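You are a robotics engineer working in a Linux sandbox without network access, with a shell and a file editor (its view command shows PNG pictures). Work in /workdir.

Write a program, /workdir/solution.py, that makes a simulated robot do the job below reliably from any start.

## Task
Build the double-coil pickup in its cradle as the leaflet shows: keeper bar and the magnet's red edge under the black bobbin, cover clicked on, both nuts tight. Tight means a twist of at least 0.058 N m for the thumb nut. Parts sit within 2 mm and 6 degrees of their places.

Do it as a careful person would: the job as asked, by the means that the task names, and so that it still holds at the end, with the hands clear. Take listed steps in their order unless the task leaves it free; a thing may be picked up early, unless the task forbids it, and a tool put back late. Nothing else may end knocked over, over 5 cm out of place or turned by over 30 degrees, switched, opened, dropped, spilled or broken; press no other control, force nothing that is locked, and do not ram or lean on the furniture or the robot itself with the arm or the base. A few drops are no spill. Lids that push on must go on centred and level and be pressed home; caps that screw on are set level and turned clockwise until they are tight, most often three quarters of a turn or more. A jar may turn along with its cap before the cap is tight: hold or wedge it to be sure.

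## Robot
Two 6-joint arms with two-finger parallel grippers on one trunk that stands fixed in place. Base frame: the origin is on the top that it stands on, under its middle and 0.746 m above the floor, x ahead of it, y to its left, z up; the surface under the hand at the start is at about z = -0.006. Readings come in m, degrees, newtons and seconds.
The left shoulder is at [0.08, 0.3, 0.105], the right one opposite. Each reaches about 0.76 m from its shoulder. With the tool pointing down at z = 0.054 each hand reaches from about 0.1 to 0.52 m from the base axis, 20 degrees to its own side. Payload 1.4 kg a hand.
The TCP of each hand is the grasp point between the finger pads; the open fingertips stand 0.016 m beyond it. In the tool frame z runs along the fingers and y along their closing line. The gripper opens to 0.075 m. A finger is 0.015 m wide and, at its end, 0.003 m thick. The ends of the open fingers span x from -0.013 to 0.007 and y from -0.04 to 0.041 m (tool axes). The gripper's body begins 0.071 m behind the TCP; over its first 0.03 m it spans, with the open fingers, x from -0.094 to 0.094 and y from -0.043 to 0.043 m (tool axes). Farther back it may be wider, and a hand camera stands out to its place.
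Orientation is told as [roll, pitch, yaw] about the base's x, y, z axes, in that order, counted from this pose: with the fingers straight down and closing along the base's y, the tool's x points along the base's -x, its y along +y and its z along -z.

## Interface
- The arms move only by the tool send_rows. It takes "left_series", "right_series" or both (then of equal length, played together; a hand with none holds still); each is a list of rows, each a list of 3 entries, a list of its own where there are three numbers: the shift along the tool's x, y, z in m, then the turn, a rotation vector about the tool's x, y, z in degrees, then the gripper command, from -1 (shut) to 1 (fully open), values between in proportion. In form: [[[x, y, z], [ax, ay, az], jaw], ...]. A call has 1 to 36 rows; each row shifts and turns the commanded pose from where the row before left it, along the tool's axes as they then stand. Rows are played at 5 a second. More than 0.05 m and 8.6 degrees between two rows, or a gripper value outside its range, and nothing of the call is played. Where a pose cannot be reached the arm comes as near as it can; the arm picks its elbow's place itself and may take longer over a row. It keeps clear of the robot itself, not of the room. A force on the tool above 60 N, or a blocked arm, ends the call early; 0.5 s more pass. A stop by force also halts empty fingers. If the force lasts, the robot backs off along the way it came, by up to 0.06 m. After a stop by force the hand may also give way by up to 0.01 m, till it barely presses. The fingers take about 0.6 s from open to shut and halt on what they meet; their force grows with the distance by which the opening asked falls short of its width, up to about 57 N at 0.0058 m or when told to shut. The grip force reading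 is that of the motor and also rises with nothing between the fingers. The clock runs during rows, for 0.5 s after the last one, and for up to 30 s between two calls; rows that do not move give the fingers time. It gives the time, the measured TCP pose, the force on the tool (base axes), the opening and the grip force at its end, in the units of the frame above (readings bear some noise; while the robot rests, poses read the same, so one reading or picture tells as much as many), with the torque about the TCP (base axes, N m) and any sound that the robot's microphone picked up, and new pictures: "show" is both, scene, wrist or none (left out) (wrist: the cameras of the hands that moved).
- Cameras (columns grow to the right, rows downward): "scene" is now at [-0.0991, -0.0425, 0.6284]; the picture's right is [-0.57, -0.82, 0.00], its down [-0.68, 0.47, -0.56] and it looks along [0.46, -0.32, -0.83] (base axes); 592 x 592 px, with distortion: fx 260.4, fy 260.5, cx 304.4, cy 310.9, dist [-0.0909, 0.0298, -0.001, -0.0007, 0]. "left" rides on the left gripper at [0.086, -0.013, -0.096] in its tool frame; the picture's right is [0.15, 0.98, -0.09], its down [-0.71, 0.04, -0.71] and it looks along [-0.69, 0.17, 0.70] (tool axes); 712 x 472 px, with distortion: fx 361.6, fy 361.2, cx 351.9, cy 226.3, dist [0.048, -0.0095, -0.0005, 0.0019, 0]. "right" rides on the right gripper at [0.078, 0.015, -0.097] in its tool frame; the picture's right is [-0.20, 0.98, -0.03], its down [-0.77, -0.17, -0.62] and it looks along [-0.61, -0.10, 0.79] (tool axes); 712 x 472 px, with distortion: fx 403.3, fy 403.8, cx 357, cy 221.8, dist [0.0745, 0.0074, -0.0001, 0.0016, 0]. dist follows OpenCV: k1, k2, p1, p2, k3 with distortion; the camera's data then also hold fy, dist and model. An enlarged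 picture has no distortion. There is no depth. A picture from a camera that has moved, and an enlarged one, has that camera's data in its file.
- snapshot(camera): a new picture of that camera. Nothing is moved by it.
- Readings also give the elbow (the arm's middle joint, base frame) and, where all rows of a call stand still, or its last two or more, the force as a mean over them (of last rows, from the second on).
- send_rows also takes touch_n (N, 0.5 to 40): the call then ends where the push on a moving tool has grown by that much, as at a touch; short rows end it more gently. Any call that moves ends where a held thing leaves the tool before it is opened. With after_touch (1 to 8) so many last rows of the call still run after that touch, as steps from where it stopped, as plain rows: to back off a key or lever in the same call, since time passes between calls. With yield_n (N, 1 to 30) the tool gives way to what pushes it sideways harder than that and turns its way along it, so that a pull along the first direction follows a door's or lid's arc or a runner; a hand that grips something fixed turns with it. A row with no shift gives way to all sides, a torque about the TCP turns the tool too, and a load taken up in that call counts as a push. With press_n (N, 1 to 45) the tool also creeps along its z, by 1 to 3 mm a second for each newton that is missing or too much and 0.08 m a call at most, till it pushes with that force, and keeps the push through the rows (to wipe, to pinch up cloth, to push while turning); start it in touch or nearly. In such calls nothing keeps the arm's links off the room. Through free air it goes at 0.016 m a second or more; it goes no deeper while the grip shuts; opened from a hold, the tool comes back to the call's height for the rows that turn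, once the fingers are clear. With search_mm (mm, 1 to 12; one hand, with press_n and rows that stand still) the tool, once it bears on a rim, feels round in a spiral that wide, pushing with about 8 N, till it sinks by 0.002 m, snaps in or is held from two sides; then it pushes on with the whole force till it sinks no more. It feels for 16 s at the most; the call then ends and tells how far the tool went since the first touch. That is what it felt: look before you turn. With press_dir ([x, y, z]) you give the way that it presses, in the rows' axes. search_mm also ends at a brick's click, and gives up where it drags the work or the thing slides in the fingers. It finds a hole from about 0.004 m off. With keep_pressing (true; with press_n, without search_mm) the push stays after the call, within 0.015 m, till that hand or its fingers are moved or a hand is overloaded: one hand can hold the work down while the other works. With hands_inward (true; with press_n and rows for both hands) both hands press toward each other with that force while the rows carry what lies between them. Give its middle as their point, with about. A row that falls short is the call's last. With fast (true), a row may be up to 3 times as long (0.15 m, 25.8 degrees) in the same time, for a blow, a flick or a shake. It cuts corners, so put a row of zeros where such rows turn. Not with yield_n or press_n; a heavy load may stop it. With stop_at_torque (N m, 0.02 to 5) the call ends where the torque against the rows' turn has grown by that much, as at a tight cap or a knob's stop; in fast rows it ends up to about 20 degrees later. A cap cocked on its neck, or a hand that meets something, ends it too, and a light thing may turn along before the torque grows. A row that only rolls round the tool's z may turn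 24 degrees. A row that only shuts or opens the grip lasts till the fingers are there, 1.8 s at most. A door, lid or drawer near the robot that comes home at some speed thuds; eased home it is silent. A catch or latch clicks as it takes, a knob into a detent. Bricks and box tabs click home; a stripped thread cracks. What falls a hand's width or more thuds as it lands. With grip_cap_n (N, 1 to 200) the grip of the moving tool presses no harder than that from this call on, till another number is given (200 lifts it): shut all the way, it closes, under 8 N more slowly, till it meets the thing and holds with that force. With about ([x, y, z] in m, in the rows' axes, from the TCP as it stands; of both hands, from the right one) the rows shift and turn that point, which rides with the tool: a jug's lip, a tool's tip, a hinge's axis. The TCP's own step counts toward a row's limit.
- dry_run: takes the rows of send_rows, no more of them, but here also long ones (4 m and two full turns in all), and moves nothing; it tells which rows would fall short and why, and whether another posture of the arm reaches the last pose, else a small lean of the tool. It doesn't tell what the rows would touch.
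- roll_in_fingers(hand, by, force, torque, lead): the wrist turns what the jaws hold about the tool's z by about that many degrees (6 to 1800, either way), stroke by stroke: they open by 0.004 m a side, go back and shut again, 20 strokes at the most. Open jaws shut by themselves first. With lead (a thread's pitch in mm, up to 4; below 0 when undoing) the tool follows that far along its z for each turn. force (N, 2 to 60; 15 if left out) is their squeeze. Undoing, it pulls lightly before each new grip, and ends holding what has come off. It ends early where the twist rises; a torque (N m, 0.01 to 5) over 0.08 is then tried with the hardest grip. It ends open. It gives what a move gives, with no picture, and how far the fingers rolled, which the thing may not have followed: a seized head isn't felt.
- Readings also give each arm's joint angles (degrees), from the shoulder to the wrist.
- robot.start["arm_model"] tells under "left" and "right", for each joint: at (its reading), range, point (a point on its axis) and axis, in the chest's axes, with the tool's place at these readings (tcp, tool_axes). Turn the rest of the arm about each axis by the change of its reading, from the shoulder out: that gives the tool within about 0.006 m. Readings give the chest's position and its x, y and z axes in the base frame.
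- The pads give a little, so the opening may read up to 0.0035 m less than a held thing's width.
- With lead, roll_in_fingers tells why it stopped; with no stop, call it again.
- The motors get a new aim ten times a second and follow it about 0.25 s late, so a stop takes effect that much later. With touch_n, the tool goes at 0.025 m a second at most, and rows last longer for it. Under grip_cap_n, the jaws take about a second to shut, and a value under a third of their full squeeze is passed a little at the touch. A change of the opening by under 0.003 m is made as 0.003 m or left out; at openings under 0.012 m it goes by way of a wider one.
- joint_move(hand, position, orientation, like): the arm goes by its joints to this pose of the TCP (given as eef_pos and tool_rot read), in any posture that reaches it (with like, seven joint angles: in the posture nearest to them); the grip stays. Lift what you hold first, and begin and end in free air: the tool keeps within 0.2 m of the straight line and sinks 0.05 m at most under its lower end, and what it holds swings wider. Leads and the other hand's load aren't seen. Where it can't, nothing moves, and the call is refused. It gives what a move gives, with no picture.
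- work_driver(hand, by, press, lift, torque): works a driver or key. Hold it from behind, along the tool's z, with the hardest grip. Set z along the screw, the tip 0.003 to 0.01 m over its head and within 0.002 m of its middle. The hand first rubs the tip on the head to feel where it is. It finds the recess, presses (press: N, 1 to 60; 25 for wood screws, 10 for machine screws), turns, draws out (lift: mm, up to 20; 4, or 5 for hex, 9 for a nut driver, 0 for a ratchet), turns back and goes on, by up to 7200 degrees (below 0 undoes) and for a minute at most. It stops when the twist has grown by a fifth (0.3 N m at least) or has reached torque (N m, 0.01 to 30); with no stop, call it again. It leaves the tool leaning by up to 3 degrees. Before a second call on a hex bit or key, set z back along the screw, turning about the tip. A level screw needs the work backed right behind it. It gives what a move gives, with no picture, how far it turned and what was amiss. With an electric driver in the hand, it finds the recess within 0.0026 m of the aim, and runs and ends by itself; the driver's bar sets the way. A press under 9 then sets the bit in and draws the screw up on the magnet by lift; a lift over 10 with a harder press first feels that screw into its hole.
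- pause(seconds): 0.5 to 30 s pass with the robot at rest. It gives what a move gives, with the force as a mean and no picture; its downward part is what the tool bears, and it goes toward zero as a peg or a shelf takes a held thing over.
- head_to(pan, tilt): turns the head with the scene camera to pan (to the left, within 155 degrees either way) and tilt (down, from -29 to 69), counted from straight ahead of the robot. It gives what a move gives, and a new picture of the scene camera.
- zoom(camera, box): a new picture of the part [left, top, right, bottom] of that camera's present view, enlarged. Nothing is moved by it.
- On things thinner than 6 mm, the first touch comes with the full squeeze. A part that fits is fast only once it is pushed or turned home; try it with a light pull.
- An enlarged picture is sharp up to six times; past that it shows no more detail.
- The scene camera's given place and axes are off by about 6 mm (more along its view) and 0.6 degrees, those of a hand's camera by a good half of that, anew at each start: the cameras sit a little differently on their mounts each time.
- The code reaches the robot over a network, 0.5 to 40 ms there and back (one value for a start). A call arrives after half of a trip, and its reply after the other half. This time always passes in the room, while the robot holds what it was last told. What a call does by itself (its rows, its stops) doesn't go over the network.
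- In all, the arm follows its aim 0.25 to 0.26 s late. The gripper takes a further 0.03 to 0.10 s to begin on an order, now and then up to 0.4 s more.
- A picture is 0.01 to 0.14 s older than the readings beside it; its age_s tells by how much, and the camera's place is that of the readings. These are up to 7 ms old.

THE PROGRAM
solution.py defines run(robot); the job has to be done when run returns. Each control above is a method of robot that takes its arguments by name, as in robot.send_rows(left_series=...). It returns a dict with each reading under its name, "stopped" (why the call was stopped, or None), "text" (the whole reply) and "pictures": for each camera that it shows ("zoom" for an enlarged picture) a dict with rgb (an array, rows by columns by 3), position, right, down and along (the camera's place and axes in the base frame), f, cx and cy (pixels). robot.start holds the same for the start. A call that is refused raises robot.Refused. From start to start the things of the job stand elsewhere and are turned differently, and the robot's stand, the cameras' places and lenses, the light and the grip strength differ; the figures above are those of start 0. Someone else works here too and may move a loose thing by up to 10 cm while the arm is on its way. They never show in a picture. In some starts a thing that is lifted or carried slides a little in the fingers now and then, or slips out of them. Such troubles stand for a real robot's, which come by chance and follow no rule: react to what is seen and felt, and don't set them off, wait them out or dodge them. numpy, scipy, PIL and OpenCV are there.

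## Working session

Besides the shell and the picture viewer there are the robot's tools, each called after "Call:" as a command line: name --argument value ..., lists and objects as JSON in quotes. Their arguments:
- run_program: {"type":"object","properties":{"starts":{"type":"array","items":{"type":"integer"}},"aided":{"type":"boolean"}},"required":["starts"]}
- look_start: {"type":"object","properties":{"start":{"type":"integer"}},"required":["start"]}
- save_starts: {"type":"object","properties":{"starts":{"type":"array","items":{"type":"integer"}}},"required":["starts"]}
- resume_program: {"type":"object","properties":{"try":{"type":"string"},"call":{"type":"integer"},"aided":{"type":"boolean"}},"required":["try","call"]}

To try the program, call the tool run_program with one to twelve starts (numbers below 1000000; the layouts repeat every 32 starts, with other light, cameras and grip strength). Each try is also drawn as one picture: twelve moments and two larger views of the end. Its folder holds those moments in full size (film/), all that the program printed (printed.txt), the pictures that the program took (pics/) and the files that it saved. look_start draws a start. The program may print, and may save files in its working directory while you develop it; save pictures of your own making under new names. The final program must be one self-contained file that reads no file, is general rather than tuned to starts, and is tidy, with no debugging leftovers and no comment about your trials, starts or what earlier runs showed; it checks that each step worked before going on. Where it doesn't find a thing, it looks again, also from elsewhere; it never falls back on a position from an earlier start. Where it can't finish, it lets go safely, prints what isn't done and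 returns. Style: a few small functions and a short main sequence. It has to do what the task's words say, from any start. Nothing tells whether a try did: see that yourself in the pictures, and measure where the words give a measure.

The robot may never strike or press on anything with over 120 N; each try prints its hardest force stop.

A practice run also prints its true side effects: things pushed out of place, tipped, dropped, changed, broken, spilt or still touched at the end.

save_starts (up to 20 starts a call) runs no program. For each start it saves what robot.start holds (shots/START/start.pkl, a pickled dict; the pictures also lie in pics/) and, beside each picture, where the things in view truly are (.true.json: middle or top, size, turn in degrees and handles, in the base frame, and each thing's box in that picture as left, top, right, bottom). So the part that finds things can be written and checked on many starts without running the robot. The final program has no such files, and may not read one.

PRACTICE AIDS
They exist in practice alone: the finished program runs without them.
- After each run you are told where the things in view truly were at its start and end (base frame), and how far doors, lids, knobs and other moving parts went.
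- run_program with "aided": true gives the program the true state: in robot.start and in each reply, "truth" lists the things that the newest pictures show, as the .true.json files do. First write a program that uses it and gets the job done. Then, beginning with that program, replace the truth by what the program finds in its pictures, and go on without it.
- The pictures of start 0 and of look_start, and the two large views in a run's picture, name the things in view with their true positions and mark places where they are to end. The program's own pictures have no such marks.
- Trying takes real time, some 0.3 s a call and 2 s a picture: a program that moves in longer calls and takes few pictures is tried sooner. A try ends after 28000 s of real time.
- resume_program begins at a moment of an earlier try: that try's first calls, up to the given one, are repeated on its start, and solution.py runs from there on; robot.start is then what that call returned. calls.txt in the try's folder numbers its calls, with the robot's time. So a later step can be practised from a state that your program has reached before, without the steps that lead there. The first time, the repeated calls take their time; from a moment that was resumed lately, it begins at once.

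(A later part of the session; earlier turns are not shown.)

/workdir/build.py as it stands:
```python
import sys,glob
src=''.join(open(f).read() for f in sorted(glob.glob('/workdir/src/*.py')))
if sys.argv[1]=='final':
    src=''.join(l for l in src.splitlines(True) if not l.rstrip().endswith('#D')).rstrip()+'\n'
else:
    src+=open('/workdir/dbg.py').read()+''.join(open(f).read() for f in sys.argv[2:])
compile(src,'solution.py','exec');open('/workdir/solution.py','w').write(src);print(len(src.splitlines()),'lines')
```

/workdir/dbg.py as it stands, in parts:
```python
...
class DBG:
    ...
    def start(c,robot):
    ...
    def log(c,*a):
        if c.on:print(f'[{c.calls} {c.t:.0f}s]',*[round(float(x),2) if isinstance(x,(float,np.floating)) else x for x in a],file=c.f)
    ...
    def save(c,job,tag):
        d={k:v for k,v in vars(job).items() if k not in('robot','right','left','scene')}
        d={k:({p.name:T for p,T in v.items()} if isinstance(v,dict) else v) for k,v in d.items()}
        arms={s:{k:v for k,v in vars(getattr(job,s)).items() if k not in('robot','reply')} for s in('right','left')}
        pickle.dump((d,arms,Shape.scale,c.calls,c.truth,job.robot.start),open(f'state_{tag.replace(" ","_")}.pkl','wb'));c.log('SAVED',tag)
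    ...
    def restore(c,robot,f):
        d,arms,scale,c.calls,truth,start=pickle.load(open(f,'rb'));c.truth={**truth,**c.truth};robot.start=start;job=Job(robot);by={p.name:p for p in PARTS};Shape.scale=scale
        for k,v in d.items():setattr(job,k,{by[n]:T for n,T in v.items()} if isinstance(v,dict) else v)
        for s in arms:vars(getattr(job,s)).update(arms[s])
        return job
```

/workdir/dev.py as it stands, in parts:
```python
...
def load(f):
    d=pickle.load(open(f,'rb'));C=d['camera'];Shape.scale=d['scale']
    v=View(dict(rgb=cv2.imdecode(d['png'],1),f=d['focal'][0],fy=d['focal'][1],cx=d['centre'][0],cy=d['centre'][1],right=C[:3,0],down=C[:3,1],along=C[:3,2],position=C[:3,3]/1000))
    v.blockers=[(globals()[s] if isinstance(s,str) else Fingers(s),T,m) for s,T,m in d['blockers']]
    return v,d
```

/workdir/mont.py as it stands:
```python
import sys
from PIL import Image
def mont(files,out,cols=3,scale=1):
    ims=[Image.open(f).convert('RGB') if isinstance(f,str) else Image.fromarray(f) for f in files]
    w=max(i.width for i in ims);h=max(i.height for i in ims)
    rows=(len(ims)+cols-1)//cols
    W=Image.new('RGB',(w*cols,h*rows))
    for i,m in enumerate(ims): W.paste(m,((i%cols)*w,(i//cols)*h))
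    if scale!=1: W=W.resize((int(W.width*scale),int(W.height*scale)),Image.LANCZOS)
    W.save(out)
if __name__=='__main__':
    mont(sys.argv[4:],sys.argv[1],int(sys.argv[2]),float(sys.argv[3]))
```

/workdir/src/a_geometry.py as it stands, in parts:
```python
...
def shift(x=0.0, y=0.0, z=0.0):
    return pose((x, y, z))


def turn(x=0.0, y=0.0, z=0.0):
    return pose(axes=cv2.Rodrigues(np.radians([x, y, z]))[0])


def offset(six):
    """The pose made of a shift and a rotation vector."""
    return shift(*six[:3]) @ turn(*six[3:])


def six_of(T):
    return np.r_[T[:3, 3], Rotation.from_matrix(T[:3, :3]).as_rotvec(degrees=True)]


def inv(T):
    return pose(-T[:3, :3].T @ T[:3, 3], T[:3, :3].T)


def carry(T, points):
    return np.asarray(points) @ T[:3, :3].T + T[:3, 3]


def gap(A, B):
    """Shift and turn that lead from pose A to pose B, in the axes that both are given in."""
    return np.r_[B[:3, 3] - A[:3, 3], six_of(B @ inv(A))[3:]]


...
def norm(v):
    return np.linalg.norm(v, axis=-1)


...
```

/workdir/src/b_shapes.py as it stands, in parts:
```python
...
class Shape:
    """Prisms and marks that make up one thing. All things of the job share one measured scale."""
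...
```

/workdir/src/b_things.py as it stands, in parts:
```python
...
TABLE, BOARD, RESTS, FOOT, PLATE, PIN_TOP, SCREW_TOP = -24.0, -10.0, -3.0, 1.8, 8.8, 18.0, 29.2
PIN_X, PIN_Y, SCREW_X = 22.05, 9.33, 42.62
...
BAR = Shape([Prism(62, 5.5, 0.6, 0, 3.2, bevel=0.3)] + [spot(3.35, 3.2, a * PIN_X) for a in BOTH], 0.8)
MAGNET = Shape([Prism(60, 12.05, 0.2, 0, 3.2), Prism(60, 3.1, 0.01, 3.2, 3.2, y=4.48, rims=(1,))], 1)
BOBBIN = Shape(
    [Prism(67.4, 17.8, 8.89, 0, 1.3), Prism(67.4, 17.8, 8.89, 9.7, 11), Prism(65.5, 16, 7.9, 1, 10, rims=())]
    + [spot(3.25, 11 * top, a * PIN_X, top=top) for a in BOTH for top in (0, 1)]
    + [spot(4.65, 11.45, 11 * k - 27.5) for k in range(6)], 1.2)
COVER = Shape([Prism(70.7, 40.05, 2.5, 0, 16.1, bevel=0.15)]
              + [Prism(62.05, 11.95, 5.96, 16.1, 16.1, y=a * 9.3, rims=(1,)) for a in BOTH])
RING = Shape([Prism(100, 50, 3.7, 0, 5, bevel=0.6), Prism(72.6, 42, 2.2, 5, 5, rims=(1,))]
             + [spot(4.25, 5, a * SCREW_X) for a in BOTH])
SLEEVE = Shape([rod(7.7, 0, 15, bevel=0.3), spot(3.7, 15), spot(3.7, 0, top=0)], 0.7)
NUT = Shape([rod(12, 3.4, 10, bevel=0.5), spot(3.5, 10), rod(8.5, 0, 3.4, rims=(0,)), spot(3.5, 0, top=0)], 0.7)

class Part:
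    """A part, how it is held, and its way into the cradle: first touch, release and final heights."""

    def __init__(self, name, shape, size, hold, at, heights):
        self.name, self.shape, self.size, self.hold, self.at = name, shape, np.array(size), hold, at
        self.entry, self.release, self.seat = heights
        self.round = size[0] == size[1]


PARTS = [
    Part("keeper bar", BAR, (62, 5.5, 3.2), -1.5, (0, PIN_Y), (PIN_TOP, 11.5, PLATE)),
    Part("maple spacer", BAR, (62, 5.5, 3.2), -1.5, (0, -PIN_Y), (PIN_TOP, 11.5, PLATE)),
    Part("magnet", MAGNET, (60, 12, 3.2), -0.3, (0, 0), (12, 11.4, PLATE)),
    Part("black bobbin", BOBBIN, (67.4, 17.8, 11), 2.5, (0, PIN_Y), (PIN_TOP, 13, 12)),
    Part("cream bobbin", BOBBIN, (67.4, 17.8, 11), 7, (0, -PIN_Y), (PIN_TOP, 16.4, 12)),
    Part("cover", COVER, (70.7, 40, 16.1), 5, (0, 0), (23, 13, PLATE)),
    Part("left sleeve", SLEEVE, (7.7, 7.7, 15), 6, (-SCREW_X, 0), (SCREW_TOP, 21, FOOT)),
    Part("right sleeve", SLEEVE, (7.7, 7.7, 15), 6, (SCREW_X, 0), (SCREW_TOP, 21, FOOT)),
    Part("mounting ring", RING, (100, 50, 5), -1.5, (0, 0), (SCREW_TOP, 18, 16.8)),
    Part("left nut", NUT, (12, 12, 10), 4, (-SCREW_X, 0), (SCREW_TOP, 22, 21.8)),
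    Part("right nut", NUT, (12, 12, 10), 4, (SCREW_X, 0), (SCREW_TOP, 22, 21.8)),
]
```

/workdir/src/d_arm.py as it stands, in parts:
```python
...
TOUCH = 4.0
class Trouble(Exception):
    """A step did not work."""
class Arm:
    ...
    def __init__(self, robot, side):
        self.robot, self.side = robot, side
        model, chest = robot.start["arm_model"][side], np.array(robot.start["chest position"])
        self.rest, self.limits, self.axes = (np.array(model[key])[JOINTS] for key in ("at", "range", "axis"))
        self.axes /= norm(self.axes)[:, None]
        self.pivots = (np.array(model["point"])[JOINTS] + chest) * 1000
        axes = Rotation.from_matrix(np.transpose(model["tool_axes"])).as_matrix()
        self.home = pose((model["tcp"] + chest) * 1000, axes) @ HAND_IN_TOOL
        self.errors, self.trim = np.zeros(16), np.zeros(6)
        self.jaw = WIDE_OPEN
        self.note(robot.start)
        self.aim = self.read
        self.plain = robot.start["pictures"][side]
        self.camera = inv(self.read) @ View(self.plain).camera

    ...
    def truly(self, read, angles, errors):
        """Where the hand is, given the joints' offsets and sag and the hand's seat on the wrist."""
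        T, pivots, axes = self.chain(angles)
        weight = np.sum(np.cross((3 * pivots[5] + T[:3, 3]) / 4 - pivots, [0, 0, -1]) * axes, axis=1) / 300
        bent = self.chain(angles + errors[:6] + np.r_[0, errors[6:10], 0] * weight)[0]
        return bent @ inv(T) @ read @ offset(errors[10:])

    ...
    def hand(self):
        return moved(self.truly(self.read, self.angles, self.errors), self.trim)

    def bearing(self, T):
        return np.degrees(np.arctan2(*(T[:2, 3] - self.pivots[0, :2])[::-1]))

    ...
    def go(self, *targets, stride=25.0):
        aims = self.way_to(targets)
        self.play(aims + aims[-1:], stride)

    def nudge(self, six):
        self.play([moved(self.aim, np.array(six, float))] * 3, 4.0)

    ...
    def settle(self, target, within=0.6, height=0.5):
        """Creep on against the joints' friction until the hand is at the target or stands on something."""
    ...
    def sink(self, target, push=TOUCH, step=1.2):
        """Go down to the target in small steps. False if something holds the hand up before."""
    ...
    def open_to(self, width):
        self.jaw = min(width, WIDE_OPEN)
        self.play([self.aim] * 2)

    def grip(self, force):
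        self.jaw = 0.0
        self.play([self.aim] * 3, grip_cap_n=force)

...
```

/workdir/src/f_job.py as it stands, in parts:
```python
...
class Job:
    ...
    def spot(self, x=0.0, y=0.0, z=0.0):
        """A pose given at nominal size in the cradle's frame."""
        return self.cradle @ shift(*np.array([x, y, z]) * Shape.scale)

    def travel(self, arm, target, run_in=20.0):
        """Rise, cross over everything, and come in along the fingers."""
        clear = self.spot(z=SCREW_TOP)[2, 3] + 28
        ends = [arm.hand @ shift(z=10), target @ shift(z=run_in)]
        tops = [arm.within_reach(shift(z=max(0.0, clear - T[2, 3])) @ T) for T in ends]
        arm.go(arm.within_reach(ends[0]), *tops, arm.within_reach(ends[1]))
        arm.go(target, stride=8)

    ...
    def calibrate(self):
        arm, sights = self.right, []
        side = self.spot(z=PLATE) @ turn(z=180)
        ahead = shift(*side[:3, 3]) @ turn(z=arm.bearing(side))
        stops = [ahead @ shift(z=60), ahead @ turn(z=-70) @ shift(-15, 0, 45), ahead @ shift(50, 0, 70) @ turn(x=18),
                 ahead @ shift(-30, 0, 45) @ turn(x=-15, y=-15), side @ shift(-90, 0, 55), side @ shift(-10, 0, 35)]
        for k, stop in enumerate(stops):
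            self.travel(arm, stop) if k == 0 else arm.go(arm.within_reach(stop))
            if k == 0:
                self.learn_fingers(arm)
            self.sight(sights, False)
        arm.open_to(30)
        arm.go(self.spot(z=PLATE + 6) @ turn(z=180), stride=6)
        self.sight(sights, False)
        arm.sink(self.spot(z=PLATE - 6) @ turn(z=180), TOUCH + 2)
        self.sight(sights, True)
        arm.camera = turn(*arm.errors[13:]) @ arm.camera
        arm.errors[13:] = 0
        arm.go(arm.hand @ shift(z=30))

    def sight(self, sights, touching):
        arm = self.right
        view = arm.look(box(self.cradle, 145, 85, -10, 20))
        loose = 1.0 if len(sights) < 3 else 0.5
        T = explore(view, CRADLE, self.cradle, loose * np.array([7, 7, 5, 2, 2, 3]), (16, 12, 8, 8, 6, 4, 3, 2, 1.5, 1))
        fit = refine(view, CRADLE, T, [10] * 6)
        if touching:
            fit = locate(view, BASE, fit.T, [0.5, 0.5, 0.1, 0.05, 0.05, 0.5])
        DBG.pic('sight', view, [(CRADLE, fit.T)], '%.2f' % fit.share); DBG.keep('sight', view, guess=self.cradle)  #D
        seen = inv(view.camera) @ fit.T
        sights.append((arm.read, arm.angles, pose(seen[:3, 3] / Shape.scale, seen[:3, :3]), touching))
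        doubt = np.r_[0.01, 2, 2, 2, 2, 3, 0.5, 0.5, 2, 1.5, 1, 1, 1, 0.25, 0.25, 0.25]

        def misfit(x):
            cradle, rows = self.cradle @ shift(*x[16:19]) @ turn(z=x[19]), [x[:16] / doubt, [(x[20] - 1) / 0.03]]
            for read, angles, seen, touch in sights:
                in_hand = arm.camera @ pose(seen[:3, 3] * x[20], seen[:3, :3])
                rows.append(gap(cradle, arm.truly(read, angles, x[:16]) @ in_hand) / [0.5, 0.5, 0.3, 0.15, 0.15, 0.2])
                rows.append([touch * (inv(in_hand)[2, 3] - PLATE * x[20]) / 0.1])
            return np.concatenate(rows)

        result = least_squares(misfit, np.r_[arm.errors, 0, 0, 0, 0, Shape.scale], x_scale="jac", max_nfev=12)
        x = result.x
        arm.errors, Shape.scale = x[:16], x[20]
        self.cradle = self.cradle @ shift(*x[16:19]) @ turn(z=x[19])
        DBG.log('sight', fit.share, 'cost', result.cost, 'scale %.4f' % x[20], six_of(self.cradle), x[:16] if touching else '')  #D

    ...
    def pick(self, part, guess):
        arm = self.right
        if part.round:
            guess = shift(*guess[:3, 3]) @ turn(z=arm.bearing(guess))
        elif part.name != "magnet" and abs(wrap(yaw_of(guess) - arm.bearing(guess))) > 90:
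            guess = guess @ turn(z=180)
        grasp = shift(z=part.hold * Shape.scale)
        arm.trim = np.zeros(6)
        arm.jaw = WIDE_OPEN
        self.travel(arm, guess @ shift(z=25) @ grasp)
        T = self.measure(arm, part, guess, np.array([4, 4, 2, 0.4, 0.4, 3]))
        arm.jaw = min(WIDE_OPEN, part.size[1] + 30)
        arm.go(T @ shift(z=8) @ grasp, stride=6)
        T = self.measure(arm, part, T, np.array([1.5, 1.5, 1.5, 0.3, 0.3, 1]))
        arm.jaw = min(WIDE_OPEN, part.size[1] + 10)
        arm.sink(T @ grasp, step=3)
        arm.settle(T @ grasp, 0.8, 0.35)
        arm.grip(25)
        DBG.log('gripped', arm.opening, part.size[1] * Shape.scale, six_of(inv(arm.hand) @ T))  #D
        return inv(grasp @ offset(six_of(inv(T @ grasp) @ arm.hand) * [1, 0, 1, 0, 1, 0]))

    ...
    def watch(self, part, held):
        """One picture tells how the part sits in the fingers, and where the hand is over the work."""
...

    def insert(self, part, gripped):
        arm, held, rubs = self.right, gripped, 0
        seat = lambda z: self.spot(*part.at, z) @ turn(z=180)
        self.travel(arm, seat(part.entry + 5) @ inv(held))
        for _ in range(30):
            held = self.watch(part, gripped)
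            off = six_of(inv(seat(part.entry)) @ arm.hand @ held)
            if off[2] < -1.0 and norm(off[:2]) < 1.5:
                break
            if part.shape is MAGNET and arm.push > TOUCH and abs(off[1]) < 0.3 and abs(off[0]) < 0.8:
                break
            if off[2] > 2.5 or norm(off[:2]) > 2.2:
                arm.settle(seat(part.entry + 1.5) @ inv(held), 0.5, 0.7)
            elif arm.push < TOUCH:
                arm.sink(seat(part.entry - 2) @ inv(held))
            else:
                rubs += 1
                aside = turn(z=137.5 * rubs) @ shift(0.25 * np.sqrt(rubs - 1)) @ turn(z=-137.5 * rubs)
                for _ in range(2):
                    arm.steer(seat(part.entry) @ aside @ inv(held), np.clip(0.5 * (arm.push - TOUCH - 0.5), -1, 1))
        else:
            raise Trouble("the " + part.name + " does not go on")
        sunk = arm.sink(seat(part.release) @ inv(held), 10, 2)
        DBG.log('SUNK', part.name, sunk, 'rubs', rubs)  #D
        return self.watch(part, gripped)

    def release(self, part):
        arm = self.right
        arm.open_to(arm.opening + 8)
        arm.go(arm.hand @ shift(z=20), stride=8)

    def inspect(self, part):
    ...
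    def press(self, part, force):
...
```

```bash
cd /workdir && ./L 23 'watch' 170 | awk 'NR<=14 || (NR>24 && NR<=42)' | sed 's/watch//'; cd runs/014_start23/dbg; ls | tail -62 | grep jpg | tr '\n' ' '
```

```text
[45 67s]  0.8 held [-0. 0. 1.3 -0. 0. 0.] 0.74 475 trim [0.3 0.4 -0.1] off [-0.1 -0.7 25.3 -0.1 0.2 -0.1] F 1.4
[47 69s]  0.78 held [-0.1 0. 1.3 0. 0.1 0.] 0.79 445 trim [0.5 0.3 -0.4] off [-0.3 0.1 20. -0.2 0.2 -0.1] F 1.3
[51 72s]  0.85 held [-0. 0. 1.3 0. 0.1 -0.] 0.78 431 trim [0.2 -0.4 -0.4] off [-0.5 0.2 15.7 0. -0. 0.1] F -0.3
[54 75s]  0.78 held [-0. -0.1 1.3 0. 0.1 0.] 0.76 449 trim [0.3 -0.6 -0.4] off [0. 0.2 10.4 -0. -0.1 -0.1] F 2.1
[75 100s]  0.92 held [-0.5 0. 0.1 -0. 0.3 -0.1] 0.83 585 trim [-0.1 0.3 -0.3] off [0.7 -0.2 22.5 -0.2 0.3 -0.1] F 0.7
[80 105s]  0.94 held [-0.5 0. 0.1 -0. 0.3 -0.1] 0.82 577 trim [-0.3 0. -0.6] off [-0.2 0.1 19.5 -0. -0. -0.1] F -1.0
[85 109s]  0.96 held [-0.5 0. 0. -0. 0.3 -0.1] 0.84 568 trim [-0.3 0.3 -0.7] off [-0. -0.4 15.8 -0.1 0. -0.] F 0.8
[89 113s]  0.81 held [-0.5 0.1 0.1 -0. 0.3 -0.1] 0.84 575 trim [-0.1 0.2 -0.9] off [-0.3 0. 10.5 -0.1 -0.1 0.1] F 0.8
[105 132s]  0.79 held [-0.3 -0. 1.2 -0. -0.4 -0.] 0.85 651 trim [-0.3 0.1 -0.4] off [-0.6 -0.3 17.7 -0.3 -0.1 -0.2] F 1.2
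[119 146s]  0.77 held [-0.2 -0. 1.2 -0. -0.3 0.] 0.82 644 trim [0.2 0.3 -0.6] off [0.3 -0.3 13. -0. -0. -0.] F -1.0
[124 151s]  0.75 held [-0.2 -0. 1.2 -0. -0.3 0.] 0.82 638 trim [-0.1 0. -0.7] off [0. -0.4 12.7 -0.1 0.1 0.2] F 5.0
[127 153s]  0.75 held [-0.2 -0. 1.2 -0. -0.3 0.] 0.82 638 trim [-0. 0.4 -0.7] off [0.1 -0.4 12.6 -0.1 0.1 0.2] F 3.6
[129 155s]  0.76 held [-0.2 -0. 1.2 -0. -0.3 0.] 0.82 637 trim [0. 0.5 -0.7] off [0.1 -0.4 12.6 -0.5 -0.2 0.3] F 5.4
[132 157s]  0.52 held [-1.1 -0. 1.2 -0. -0.5 0.] 0.83 637 trim [0.1 -0.1 -0.5] off [-1.1 -0.4 12.5 -0.3 -0.3 -0.3] F 4.0
[178 204s]  0.91 held [0.6 -0.2 -0.9 0.1 -0.1 0.3] 0.81 645 trim [-0.2 0.3 -0.2] off [0.4 0.1 19.9 -0. 0.1 0.4] F 0.3
[182 208s]  0.91 held [0.7 -0.3 -1. 0.1 -0.1 0.3] 0.84 604 trim [-0.1 0.1 -0.2] off [-0.1 -0. 15.5 -0. 0.1 0.1] F 0.4
[185 210s]  0.88 held [0.6 -0.2 -0.9 0.1 -0. 0.3] 0.82 577 trim [-0.1 -0.5 -0.3] off [-0.2 0.2 12.6 -0. 0.1 -0.] F 0.9
[203 234s]  0.9 held [1. -0.1 -4.5 0.1 -0.2 0.1] 0.84 494 trim [-0.4 -0. 0.1] off [1.5 -0.1 24. 0.1 -0.3 0.4] F 1.0
[206 236s]  0.89 held [1.1 -0.1 -4.5 0.1 -0.2 0.1] 0.86 470 trim [-0.4 0.2 0.1] off [0.4 0.4 19.2 0.2 -0.2 0.2] F 0.7
[210 240s]  0.89 held [1.1 -0.1 -4.5 0.1 -0.2 0.2] 0.84 469 trim [-0.6 0.3 0.3] off [0.3 0.4 18.9 -0.1 0. -0.3] F 5.6
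[213 242s]  0.88 held [1.1 -0.1 -4.5 0.1 -0.2 0.2] 0.85 467 trim [-0.6 0.4 0.4] off [0.3 0.4 19. 0. -0.1 -0.1] F 5.3
[216 244s]  0.88 held [1.1 -0.1 -4.5 0.1 -0.2 0.1] 0.84 467 trim [-0.7 0.6 0.3] off [0.2 0.4 19. 0. -0. 0.] F 5.2
[219 247s]  0.88 held [1.1 -0.1 -4.5 0.1 -0.2 0.2] 0.83 467 trim [-0.8 0.6 0.4] off [0.2 0.4 19. 0. -0.1 0.] F 4.0
[222 249s]  0.88 held [1.1 -0.1 -4.5 0.1 -0.2 0.1] 0.85 467 trim [-0.8 0.6 0.3] off [0.2 0.3 19. 0.1 0.1 0.] F 4.9
[225 252s]  0.88 held [1. -0.1 -4.5 0.1 -0.2 0.2] 0.84 467 trim [-0.8 0.7 0.2] off [0.2 0.3 19. 0.1 0.1 0.1] F 4.4
[228 254s]  0.88 held [1.1 -0.1 -4.5 0.1 -0.2 0.1] 0.85 467 trim [-0.9 0.8 0.2] off [0.2 0.3 19. -0. -0.1 0.] F 4.7
[231 257s]  0.87 held [1. -0.1 -4.5 0.1 -0.2 0.1] 0.84 467 trim [-0.9 1. 0.2] off [0.2 0.3 19. 0.1 -0.2 0.] F 4.0
[234 259s]  0.89 held [1. -0.1 -4.5 0.1 -0.2 0.2] 0.83 467 trim [-0.8 0.9 0.2] off [0.2 0.3 18.9 0.1 -0.2 0.1] F 4.0
[237 262s]  0.89 held [1.1 -0.1 -4.5 0.1 -0.2 0.2] 0.81 467 trim [-1. 1.1 0.1] off [0.2 0.2 18.9 0.1 -0.2 0.1] F 4.9
[240 264s]  0.87 held [1.1 -0.1 -4.5 0.1 -0.2 0.2] 0.8 467 trim [-1.1 1.1 0.] off [0.2 0.2 18.9 -0.1 0. 0.] F 4.8
[243 267s]  0.88 held [1.1 -0.1 -4.5 0.1 -0.2 0.2] 0.82 467 trim [-1. 1.3 0.] off [0.2 0.2 18.8 -0.1 0. 0.] F 4.4
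[246 269s]  0.88 held [1.1 -0.1 -4.5 0.1 -0.2 0.2] 0.79 467 trim [-1.1 1.4 -0.1] off [0.2 0.1 18.8 -0.1 0.1 0.1] F 4.7
0194_measure.jpg 0203_work.jpg 0206_work.jpg 0210_work.jpg 0213_work.jpg 0216_work.jpg 0219_work.jpg 0222_work.jpg 0225_work.jpg 0228_work.jpg 0231_work.jpg 0234_work.jpg 0237_work.jpg 0240_work.jpg 0243_work.jpg 0246_work.jpg 0249_work.jpg 0252_work.jpg 0255_work.jpg 0258_work.jpg 0261_work.jpg 0264_work.jpg 0266_work.jpg 0269_work.jpg 0272_work.jpg 0275_work.jpg 0277_work.jpg 0280_work.jpg 0283_work.jpg 0286_work.jpg 0289_work.jpg 
```

```bash
cd /workdir && python3 mont.py tmp/a.png 2 1 runs/014_start23/dbg/{0124_work,0163_inspect,0194_measure,0213_work}.jpg; awk '$1>=203 && $1<=214' runs/014_start23/moves.txt | sed 's/  */ /g';  awk '$1>=105 && $1<=124' runs/014_start23/moves.txt | sed 's/  */ /g'
```

```text
204 r hand [ 246.5 -323.2 39.3 0. 0. 81.4] lag [-0.4 0.6 0.5 0.1 0. 0.3] F [-0.4, -0.2, 0.6] w 16.8 25.2
205 r hand [ 247. -323.1 38. 0. 0. 81.2] lag [-0.5 0.7 -0.1 0.2 0.1 0.3] F [-0.6, 0.6, 0.7] w 16.8 25.0
207 r hand [ 247. -323.2 37.7 0. 0. 81.3] lag [-0.7 0.8 0.8 0.3 0.2 0.4] F [1.9, 0.4, 1.4] w 16.8 25.6
208 r hand [ 247.1 -323. 37.6 -0.2 0.1 80.9] lag [-0.8 1.1 2. 0.2 0.2 0.1] F [-0.2, 1.0, 2.1] w 16.8 25.9
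209 r hand [ 247.1 -323.1 37.4 -0.3 0. 80.8] lag [-1. 1.2 3. 0.2 0.1 -0. ] F [0.5, 0.5, 5.6] w 16.8 25.6
211 r hand [ 247. -323.1 37.7 -0.3 0.1 80.8] lag [-1.2 1.4 2.5 0.2 0.1 -0.1] F [0.5, 1.2, 3.9] w 16.8 25.3
212 r hand [ 247.1 -323.1 37.7 -0.1 0. 80.9] lag [-1.4 1.5 2.8 0.3 0.1 -0.1] F [0.0, 2.0, 5.3] w 16.8 25.3
214 r hand [ 247.1 -323.2 37.7 -0.2 0.1 81.1] lag [-1.7 1.6 2.4 0.3 0.1 0. ] F [-0.8, 3.5, 5.7] w 16.8 25.0
106 r hand [ 256.1 -324.2 27.1 -0.1 0.4 81.3] lag [-0.2 -0.1 0.8 -0.1 0. 0.1] F [0.4, 0.3, 0.3] w 11.1 22.5
107 r hand [ 255.9 -323.4 27.3 -0.1 0.4 81.4] lag [-0.9 0.2 1.4 -0.1 0.1 0.3] F [0.0, -0.4, 0.3] w 11.1 23.0
108 r hand [ 256.3 -323.8 26. 0. 0.5 81.3] lag [-1.2 -0.1 0.7 -0.1 0.3 0.3] F [-0.6, -0.7, 1.5] w 11.1 21.7
109 r hand [ 256.2 -323.8 26.1 -0. 0.6 81.3] lag [-1.8 -0.4 0.4 -0.1 0.4 0.4] F [-2.1, 1.0, 0.6] w 11.1 21.8
110 r hand [ 256.2 -324. 26.2 -0.1 0.4 81.1] lag [-2.2 -0.8 0.1 -0.1 0.5 0.2] F [1.8, 0.1, 0.4] w 11.1 22.5
111 r hand [ 256.2 -323.5 26.2 -0.1 0.4 81. ] lag [-2.7 -0.6 -0.2 -0. 0.6 0.1] F [0.5, -0.6, 0.6] w 11.1 22.4
112 r hand [ 256.3 -323.5 26.1 -0.1 0.4 81. ] lag [-3.1 -0.5 -0.6 0. 0.7 0. ] F [-0.2, -0.7, -0.2] w 11.1 22.1
113 r hand [ 258. -322.3 27.1 -0.5 -0.1 81.2] lag [-1.8 0.7 -0. 0.1 0.2 0.1] F [-1.9, -0.4, -0.1] w 11.1 22.3
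114 r hand [ 258.1 -322.5 27.1 -0.4 -0.1 81.2] lag [-0.9 1.3 0.4 0.1 -0. 0.1] F [0.8, -1.6, 0.2] w 11.1 21.7
115 r hand [ 258.1 -323.4 26.5 -0.5 -0.2 81.1] lag [ 0. 1.2 0.2 0.2 -0.3 0. ] F [0.6, 0.3, -0.2] w 11.1 22.4
116 r hand [ 257.6 -323.4 26.1 -0.4 0.1 81.1] lag [ 0.3 1.2 -0.3 0.2 -0.3 0. ] F [-1.9, -0.4, -0.2] w 11.1 21.7
117 r hand [ 257.6 -323.1 26.1 -0.4 0.1 81.1] lag [ 0.8 1.6 -0.7 0.2 -0.4 -0. ] F [-0.5, 0.4, -0.6] w 11.1 22.2
118 r hand [ 256.8 -323.5 26.3 -0.2 0.3 81.1] lag [ 0.6 1.5 -0.9 0.2 -0.3 -0.1] F [0.0, 0.9, -1.0] w 11.1 22.5
120 r hand [ 257.3 -323.5 26.1 -0.2 0.3 81. ] lag [ 0.8 1.5 0.3 0.2 -0.3 -0.2] F [1.5, 1.0, 0.2] w 11.1 23.0
121 r hand [ 257.4 -323.5 26.1 -0.2 0.3 81. ] lag [ 1.2 1.5 1.5 0.2 -0.3 -0.3] F [1.5, 1.1, 0.7] w 11.1 22.7
122 r hand [ 257.5 -323.6 26. -0.4 0.3 81.3] lag [ 1.7 1.4 2.6 0.1 -0.4 -0. ] F [1.9, 0.5, 3.0] w 11.1 22.3
123 r hand [ 257.6 -323.3 25.9 -0.4 0.3 81.4] lag [ 2.2 1.7 3.7 0.1 -0.5 0.2] F [1.7, 1.0, 5.0] w 11.1 22.7
```

View /workdir/tmp/a.png

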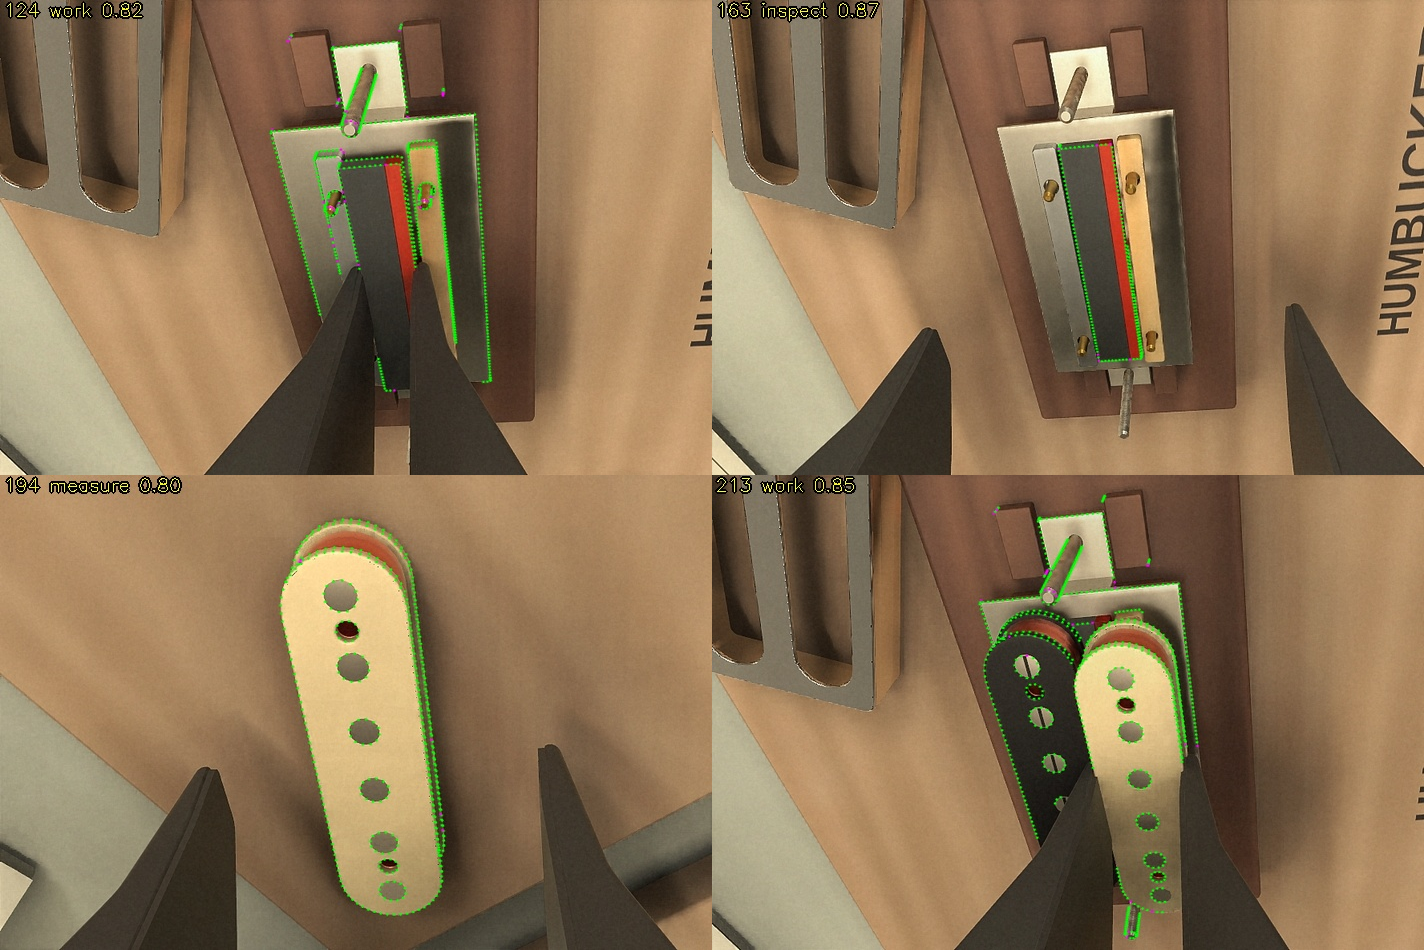

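```bash
cd /workdir && awk '($1>=193 && $1<=200)||($1>=97 && $1<=102)||($1>=167 && $1<=172)||($1>=62 && $1<=72)' runs/014_start23/moves.txt | sed 's/  */ /g'; ./L 23 settle | tr '\n' ' '
```

```text
62 r hand [ 220.8 -185.3 19.8 0.1 0.1 94.7] lag [-0.6 0.7 0. -0.1 0.1 0. ] F [-1.9, -2.9, -0.9] w 40.0 0.1
64 r hand [ 220.4 -185.6 16.7 -0.1 -0.2 94.7] lag [-1.2 1.4 -0.1 -0.1 -0.1 0.1] F [2.6, 1.7, 2.5] w 16.0 0.2
65 r hand [ 221.5 -187.1 14.3 -0.1 -0.3 94.6] lag [-0.5 0.7 0.5 -0.1 -0.3 0.1] F [-0.5, 0.9, 0.6] w 16.0 0.1
66 r hand [ 221.1 -187.8 12.4 -0.1 -0.4 94.6] lag [-0.6 -0.3 1.2 -0. -0.4 0.1] F [0.5, 0.0, 0.8] w 16.0 0.1
67 r hand [ 221.5 -188.2 9.8 0.1 0.3 94.4] lag [-0.2 -1.6 -0.7 -0.3 0. -0. ] F [-0.5, 1.2, 0.1] w 16.0 0.1
68 r hand [ 221.3 -187.6 10.7 0.1 0.3 94.5] lag [-0.1 -2. -1.5 -0.5 0.2 0. ] F [-1.5, -1.0, -0.4] w 16.0 0.1
69 r hand [ 221.8 -186.9 11.3 0.1 0.1 94.5] lag [ 0.5 -2. -1.8 -0.5 0.1 0. ] F [0.7, -1.1, 0.2] w 16.0 0.0
70 r hand [ 221.6 -186.4 11.5 0.1 0. 94.5] lag [ 0.7 -1.6 -2.1 -0.5 0.2 -0. ] F [0.1, -0.8, -1.0] w 16.0 0.0
71 r hand [ 221.4 -186.2 12.2 0.1 -0.2 94.5] lag [ 0.9 -1.2 -1.7 -0.5 0.1 -0. ] F [1.1, 0.1, -1.1] w 16.0 0.1
72 r hand [ 220.8 -185. 13.4 0. -0.6 94.8] lag [ 0.3 -0. -0.4 -0.2 -0.2 0.3] F [0.9, 0.3, 0.5] w 4.4 26.8
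97 r hand [ 329.7 -203.2 20.9 -0.2 -0.4 83.2] lag [-0.3 2.3 0.6 -0.1 -0.3 0.3] F [-1.4, -1.1, -0.2] w 44.9 0.0
99 r hand [ 330.7 -204.6 18.2 0.1 -0.3 83. ] lag [ 0.8 2. 0.9 -0. -0.2 0.3] F [-0.4, 0.4, 0.6] w 21.8 0.0
100 r hand [ 328.9 -205.6 15. 0.1 -0.1 83. ] lag [-0.3 1.2 0.7 -0.1 -0. 0.3] F [0.9, -0.7, 1.4] w 21.8 0.0
101 r hand [ 329.7 -205.3 12.5 0.1 -0.1 83. ] lag [-0. 1. 0.8 -0.2 -0.1 0.4] F [0.3, 0.5, 0.2] w 21.8 0.0
102 r hand [ 329.3 -205.7 11.6 0.1 -0.1 82.9] lag [-0.3 0.6 -0.2 -0.2 -0.1 0.3] F [0.0, 0.0, 1.3] w 11.1 21.8
167 r hand [200.5 -68.1 18.7 0.3 -0.4 43.4] lag [-1. 0.8 0.4 0.1 -0.3 -0.1] F [-0.1, 1.1, 0.7] w 50.1 0.0
169 r hand [200.1 -68.4 14.8 0.3 -0.1 43.8] lag [-2.1 0.9 -0.5 -0.1 -0.1 0.2] F [-2.9, -5.0, -0.8] w 27.9 0.1
170 r hand [201.5 -68.3 12.9 0.5 -0.3 43.7] lag [-1.7 1.3 0.6 0.1 -0.2 0.2] F [0.1, 0.6, 0.0] w 27.9 0.1
171 r hand [201.3 -68.5 10.5 0.5 -0.4 43.7] lag [-1.9 1.4 0.9 0.3 -0.3 0.2] F [-1.0, -0.5, 2.1] w 27.9 0.0
172 r hand [201. -68.8 8.9 0.4 -0.1 43.7] lag [-2.3 1. -0.7 0.1 -0.1 0.2] F [0.6, -0.4, -0.1] w 17.0 21.3
193 r hand [347.8 -99.6 22.2 0.3 -0.2 48.6] lag [-1.2 0.4 0.5 -0. -0.1 0.1] F [-6.3, -4.0, -1.6] w 48.1 0.0
195 r hand [349. -99.8 18.7 0.5 -0.3 48.6] lag [-0.7 1.4 0. 0.1 -0.3 0.2] F [0.9, 0.7, 0.0] w 28.1 0.0
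196 r hand [ 348.3 -101.3 15.9 0.5 0. 48.6] lag [-1.3 1.1 0.1 0. -0.1 0.3] F [-2.2, -1.3, 0.3] w 28.1 0.0
197 r hand [ 348.3 -101.2 14.3 0.6 0.2 48.6] lag [-1.6 1.3 1.5 0. 0. 0.5] F [-1.7, -0.5, 0.6] w 28.1 0.1
198 r hand [ 349.1 -100.3 13.4 0.6 -0.1 48.4] lag [-1.2 2.4 1.9 0.1 -0.1 0.4] F [-0.2, 0.9, 1.2] w 28.1 0.0
199 r hand [ 349. -101.4 13.2 0.6 -0. 48.2] lag [-1.1 2. 1.9 0.1 -0.1 0.2] F [0.4, 1.0, 1.1] w 28.1 0.1
200 r hand [ 348.7 -101.9 11.1 0.6 -0.1 48.3] lag [-1.3 1.6 -0.2 0.1 -0.1 0.3] F [-0.5, 0.1, -0.3] w 16.8 25.5
[41 61s] settle 0 [-0.45 0.32 -0.14] [46 69s] settle 1 [0.34 0.17 -0.66] [71 94s] settle 4 [-0.33 -0.52 -0.3] [79 105s] settle 4 [-0.06 -0.08 -0.17] [101 126s] settle 0 [-0.01 0.41 0.06] [118 146s] settle 13 [0.04 -0.03 0.29] [171 194s] settle 0 [0.25 -0.24 -0.09] [177 204s] settle 2 [-0.09 -0.15 -0.39] [199 226s] settle 1 [-0.13 -0.04 -0.04] [205 236s] settle 2 [0.31 -0.2 0.34] 
```

```bash
cd /workdir
python3 - <<'E'
p='src/b_things.py';s=open(p).read()
s=s[:s.index('class Part:')]+'''class Part:
    """A part, the height on it for the fingertips, its place, and three heights over the cradle:
    where it first meets its guides, where it ends, and how low the fingertips can go."""

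    def __init__(self, name, shape, size, hold, at, heights):
        self.name, self.shape, self.size, self.hold, self.at = name, shape, np.array(size), hold, at
        self.entry, self.seat, self.floor = heights
        self.round = size[0] == size[1]


PARTS = [
    Part("keeper bar", BAR, (62, 5.5, 3.2), -1.2, (0, PIN_Y), (PIN_TOP, PLATE, PLATE + 0.6)),
    Part("maple spacer", BAR, (62, 5.5, 3.2), -1.2, (0, -PIN_Y), (PIN_TOP, PLATE, PLATE + 0.6)),
    Part("magnet", MAGNET, (60, 12, 3.2), -0.3, (0, 0), (12, PLATE, 11.8)),
    Part("black bobbin", BOBBIN, (67.4, 17.8, 11), 3, (0, PIN_Y), (PIN_TOP, 12, 12.5)),
    Part("cream bobbin", BOBBIN, (67.4, 17.8, 11), 7.2, (0, -PIN_Y), (PIN_TOP, 12, 23.4)),
    Part("cover", COVER, (70.7, 40, 16.1), 6, (0, 0), (23.4, PLATE, PLATE)),
    Part("left sleeve", SLEEVE, (7.7, 7.7, 15), 7, (-SCREW_X, 0), (SCREW_TOP, FOOT, 27)),
    Part("right sleeve", SLEEVE, (7.7, 7.7, 15), 7, (SCREW_X, 0), (SCREW_TOP, FOOT, 27)),
    Part("mounting ring", RING, (100, 50, 5), -1.5, (0, 0), (SCREW_TOP, 16.8, PLATE)),
    Part("left nut", NUT, (12, 12, 10), 4.5, (-SCREW_X, 0), (SCREW_TOP, 21.8, 26)),
    Part("right nut", NUT, (12, 12, 10), 4.5, (SCREW_X, 0), (SCREW_TOP, 21.8, 26)),
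]


'''
open(p,'w').write(s)
p='src/d_arm.py';s=open(p).read()
s=s.replace("np.zeros(16), np.zeros(6)","np.zeros(18), np.zeros(6)")
s=s.replace("return bent @ inv(T) @ read @ offset(errors[10:])","stand = shift(*self.pivots[0]) @ turn(*errors[16:]) @ shift(*-self.pivots[0])\n        return stand @ bent @ inv(T) @ read @ offset(errors[10:16])")
s=s.replace("offsets and sag and the hand's seat on the wrist.","offsets and sag, the hand's seat and the stand's tilt.")
open(p,'w').write(s)
p='src/f_job.py';s=open(p).read()
s=s.replace("errors[13:]","errors[13:16]").replace("0.25, 0.25, 0.25]","0.25, 0.25, 0.25, 1, 1]").replace("x[20]","x[22]").replace("x[19]","x[21]").replace("x[16:19]","x[18:21]").replace("x[:16]","x[:18]")
s=s.replace("stops = [ahead @ shift(z=60), ahead @ turn(z=-70) @ shift(-15, 0, 45), ","stops = [ahead @ shift(z=60), ahead @ turn(z=-70) @ shift(-15, 0, 45), ahead @ turn(z=-75) @ shift(-100, 0, 55), ")
a=s.index("        arm.settle(T @ grasp, 0.8, 0.35)");b=s.index("        return inv(grasp @ offset")
s=s[:a]+'''        arm.settle(T @ grasp, 1.0, 0.8)
        for attempt in range(5):
            if attempt:
                arm.open_to(part.size[1] + 10)
                arm.nudge([0, 0, gap(arm.hand, T @ grasp)[2], 0, 0, 0])
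            arm.grip(25)
            DBG.log('gripped', arm.opening, part.size[1] * Shape.scale, six_of(inv(T @ grasp) @ arm.hand))  #D
            if abs(gap(arm.hand, T @ grasp)[2]) < (0.6 if part.floor - part.hold > part.entry - 3 else 1.5):
                break
'''+s[b:]
a=s.index("    def insert(");b=s.index("    def release(")
s=s[:a]+'''    def insert(self, part, gripped):
        """Set the part down on its guides, lifting it and aiming anew until it goes on."""
        arm = self.right
        seat = self.spot(*part.at) @ turn(z=180)
        entry = part.entry * Shape.scale
        self.travel(arm, seat @ shift(z=entry + 6) @ inv(gripped))
        for k in range(20):
            held = self.watch(part, gripped)
            lowest = max(part.seat * Shape.scale, part.floor * Shape.scale + held[2, 3])
            x, y, z = (inv(seat) @ arm.hand @ held)[:3, 3]
            if (z < entry - 1.3 and norm([x, y]) < 1.5) or (z < lowest + 0.6 and norm([x / 2, y]) < 0.4):
                break
            aim = seat @ shift(*carry(turn(z=137.5 * k), [0.3 * np.sqrt(max(0, k - 2)), 0, 0]))
            arm.settle(aim @ shift(z=max(entry, lowest) + 1.7) @ inv(held), 0.5, 0.9)
            if k:
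                arm.sink(aim @ shift(z=entry - 2.5) @ inv(held))
        else:
            raise Trouble("the " + part.name + " does not go on")
        sunk = arm.sink(seat @ shift(z=lowest) @ inv(held), TOUCH + 2, 2)
        DBG.log('SUNK', part.name, sunk, 'pecks', k); self.watch(part, gripped)  #D

'''+s[b:]
open(p,'w').write(s)
E
cat > e.py <<'E'
NAMES={'keeper bar':'steel keeper bar','magnet':'bar magnet','cover':'pickup cover','left sleeve':'height sleeve','right sleeve':'height sleeve','left nut':'thumb nut','right nut':'thumb nut'}
def run(robot):
    robot=DBG.start(robot);job=DBG.restore(robot,'/workdir/runs/014_start23/state_cream_bobbin.pkl');a=job.right;a.errors=np.r_[a.errors,0,0];truth=dict(DBG.truth)
    def tp(t): return shift(t['centre'][0]*1000,t['centre'][1]*1000,t['foot_top_z'][0]*1000)@turn(z=t['yaw'])
    C=tp(truth['pickup base plate'][0])
    for p in PARTS[4:10]:
        DBG.save(job,p.name)
        t=truth[NAMES.get(p.name,p.name)][-1 if 'right' in p.name else 0]
        g=job.cradle@inv(C)@tp(t)
        held=job.pick(p,g);job.insert(p,held)
        if 'nut' in p.name: break
        job.release(p);T=job.inspect(p)
        if p.name=='cover': job.press(p,42);T=job.inspect(p)
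        job.seated[p]=T
    DBG.save(job,'end')
E
python3 build.py dev e.py; ./L 23 SAVED; tail -2 runs/014_start23/calls.txt; python3 -c "
import pickle;t=pickle.load(open('runs/014_start23/state_cream_bobbin.pkl','rb'))[4];print([(k,len(v)) for k,v in t.items()])"
```

```text
859 lines
[33 52s] SAVED keeper bar
[58 79s] SAVED maple spacer
[93 116s] SAVED magnet
[163 183s] SAVED black bobbin
[189 214s] SAVED cream bobbin
290 304.6 s send_rows
291 305.7 s send_rows
[('maple spacer', 1), ('steel keeper bar', 1), ('bar magnet', 1), ('black bobbin', 1), ('cream bobbin', 1), ('mounting ring', 1), ('pickup cover', 1), ('alloy jig', 1), ('control plate work board', 1), ('double-coil pickup leaflet', 1), ('green tone pot', 1), ('pickup base plate', 1), ('humbucker work board', 1), ('brass control plate', 1), ('blue volume pot', 1), ('control plate leaflet', 1), ('folded red t-shirt', 2), ('large ring nut', 1), ('black dome knob', 1), ('height sleeve', 1), ('thumb nut', 2), ('small silver ring nut', 1), ('small black ring nut', 1), ('cream dome knob', 1)]
```

```bash
cd /workdir && python3 - <<'E'
s=open('e.py').read()
s=s.replace("        t=truth[NAMES.get(p.name,p.name)][-1 if 'right' in p.name else 0]\n","""        if p.round:
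            w=job.spot(235,-30,70);a.go(a.hand@shift(z=30),shift(*w[:3,3])@turn(z=a.bearing(w)));robot.snapshot(camera='right');truth=dict(DBG.truth)
        t=min(truth[NAMES.get(p.name,p.name)],key=lambda t:t['centre'][2])
""")
open('e.py','w').write(s)
E
python3 build.py dev e.py
```

```text
861 lines
```

Call:
resume_program --try "014_start23" --call 189 --aided true

```text
start 23: the program ran to its end; ended at 569 s after 295 calls; force stops 0; side effects: hb nut is still touched; picture: runs/015_start23/film.png
truly, at the start (base frame, m): maple spacer middle [0.225, -0.188, 0.015], turned -85.0 degrees; steel keeper bar middle [0.278, -0.199, 0.015], turned 77.0 degrees; bar magnet middle [0.333, -0.207, 0.015], turned 83.0 degrees; black bobbin middle [0.205, -0.071, 0.013], turned -137.0 degrees; cream bobbin middle [0.352, -0.102, 0.013], turned 48.0 degrees; mounting ring middle [0.198, -0.462, 0.016], turned -87.0 degrees; pickup cover middle [0.31, -0.385, 0.015], turned 59.0 degrees; alloy jig middle [0.352, 0.257, 0.017], turned -99.0 degrees; control plate work board middle [0.352, 0.257, 0.007], turned -99.0 degrees; double-coil pickup leaflet middle [0.532, -0.335, 0.125], turned -90.0 degrees; green tone pot middle [0.321, 0.409, 0.03], turned -99.0 degrees; pickup base plate middle [0.26, -0.325, 0.031], turned -99.0 degrees; humbucker work board middle [0.26, -0.325, 0.008], turned -99.0 degrees; brass control plate middle [0.435, 0.451, 0.016], turned -99.0 degrees; blue volume pot middle [0.329, 0.462, 0.03], turned -99.0 degrees; control plate leaflet middle [0.603, 0.218, 0.125], turned -99.0 degrees
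truly, at the end (base frame, m): black bobbin middle [0.269, -0.328, 0.034], turned -99.0 degrees; cream bobbin middle [0.251, -0.325, 0.034], turned 82.0 degrees; mounting ring middle [0.26, -0.326, 0.023], turned 81.0 degrees; height sleeve middle [0.267, -0.298, 0.046], turned -7.0 degrees; pickup cover middle [0.26, -0.326, 0.034], turned 81.0 degrees; thumb nut middle [0.267, -0.284, 0.047], turned 123.0 degrees; pickup base plate middle [0.26, -0.326, 0.031], turned -99.0 degrees; humbucker work board middle [0.26, -0.326, 0.008], turned -99.0 degrees; alloy jig middle [0.352, 0.257, 0.017], turned -99.0 degrees; control plate work board middle [0.352, 0.257, 0.007], turned -99.0 degrees; green tone pot middle [0.321, 0.409, 0.03], turned -99.0 degrees; brass control plate middle [0.435, 0.451, 0.016], turned -99.0 degrees; blue volume pot middle [0.329, 0.462, 0.03], turned -99.0 degrees; control plate leaflet middle [0.603, 0.218, 0.125], turned -99.0 degrees; large ring nut middle [0.284, 0.122, 0.018], turned -99.0 degrees; black dome knob middle [0.366, 0.078, 0.024], turned -99.0 degrees
```

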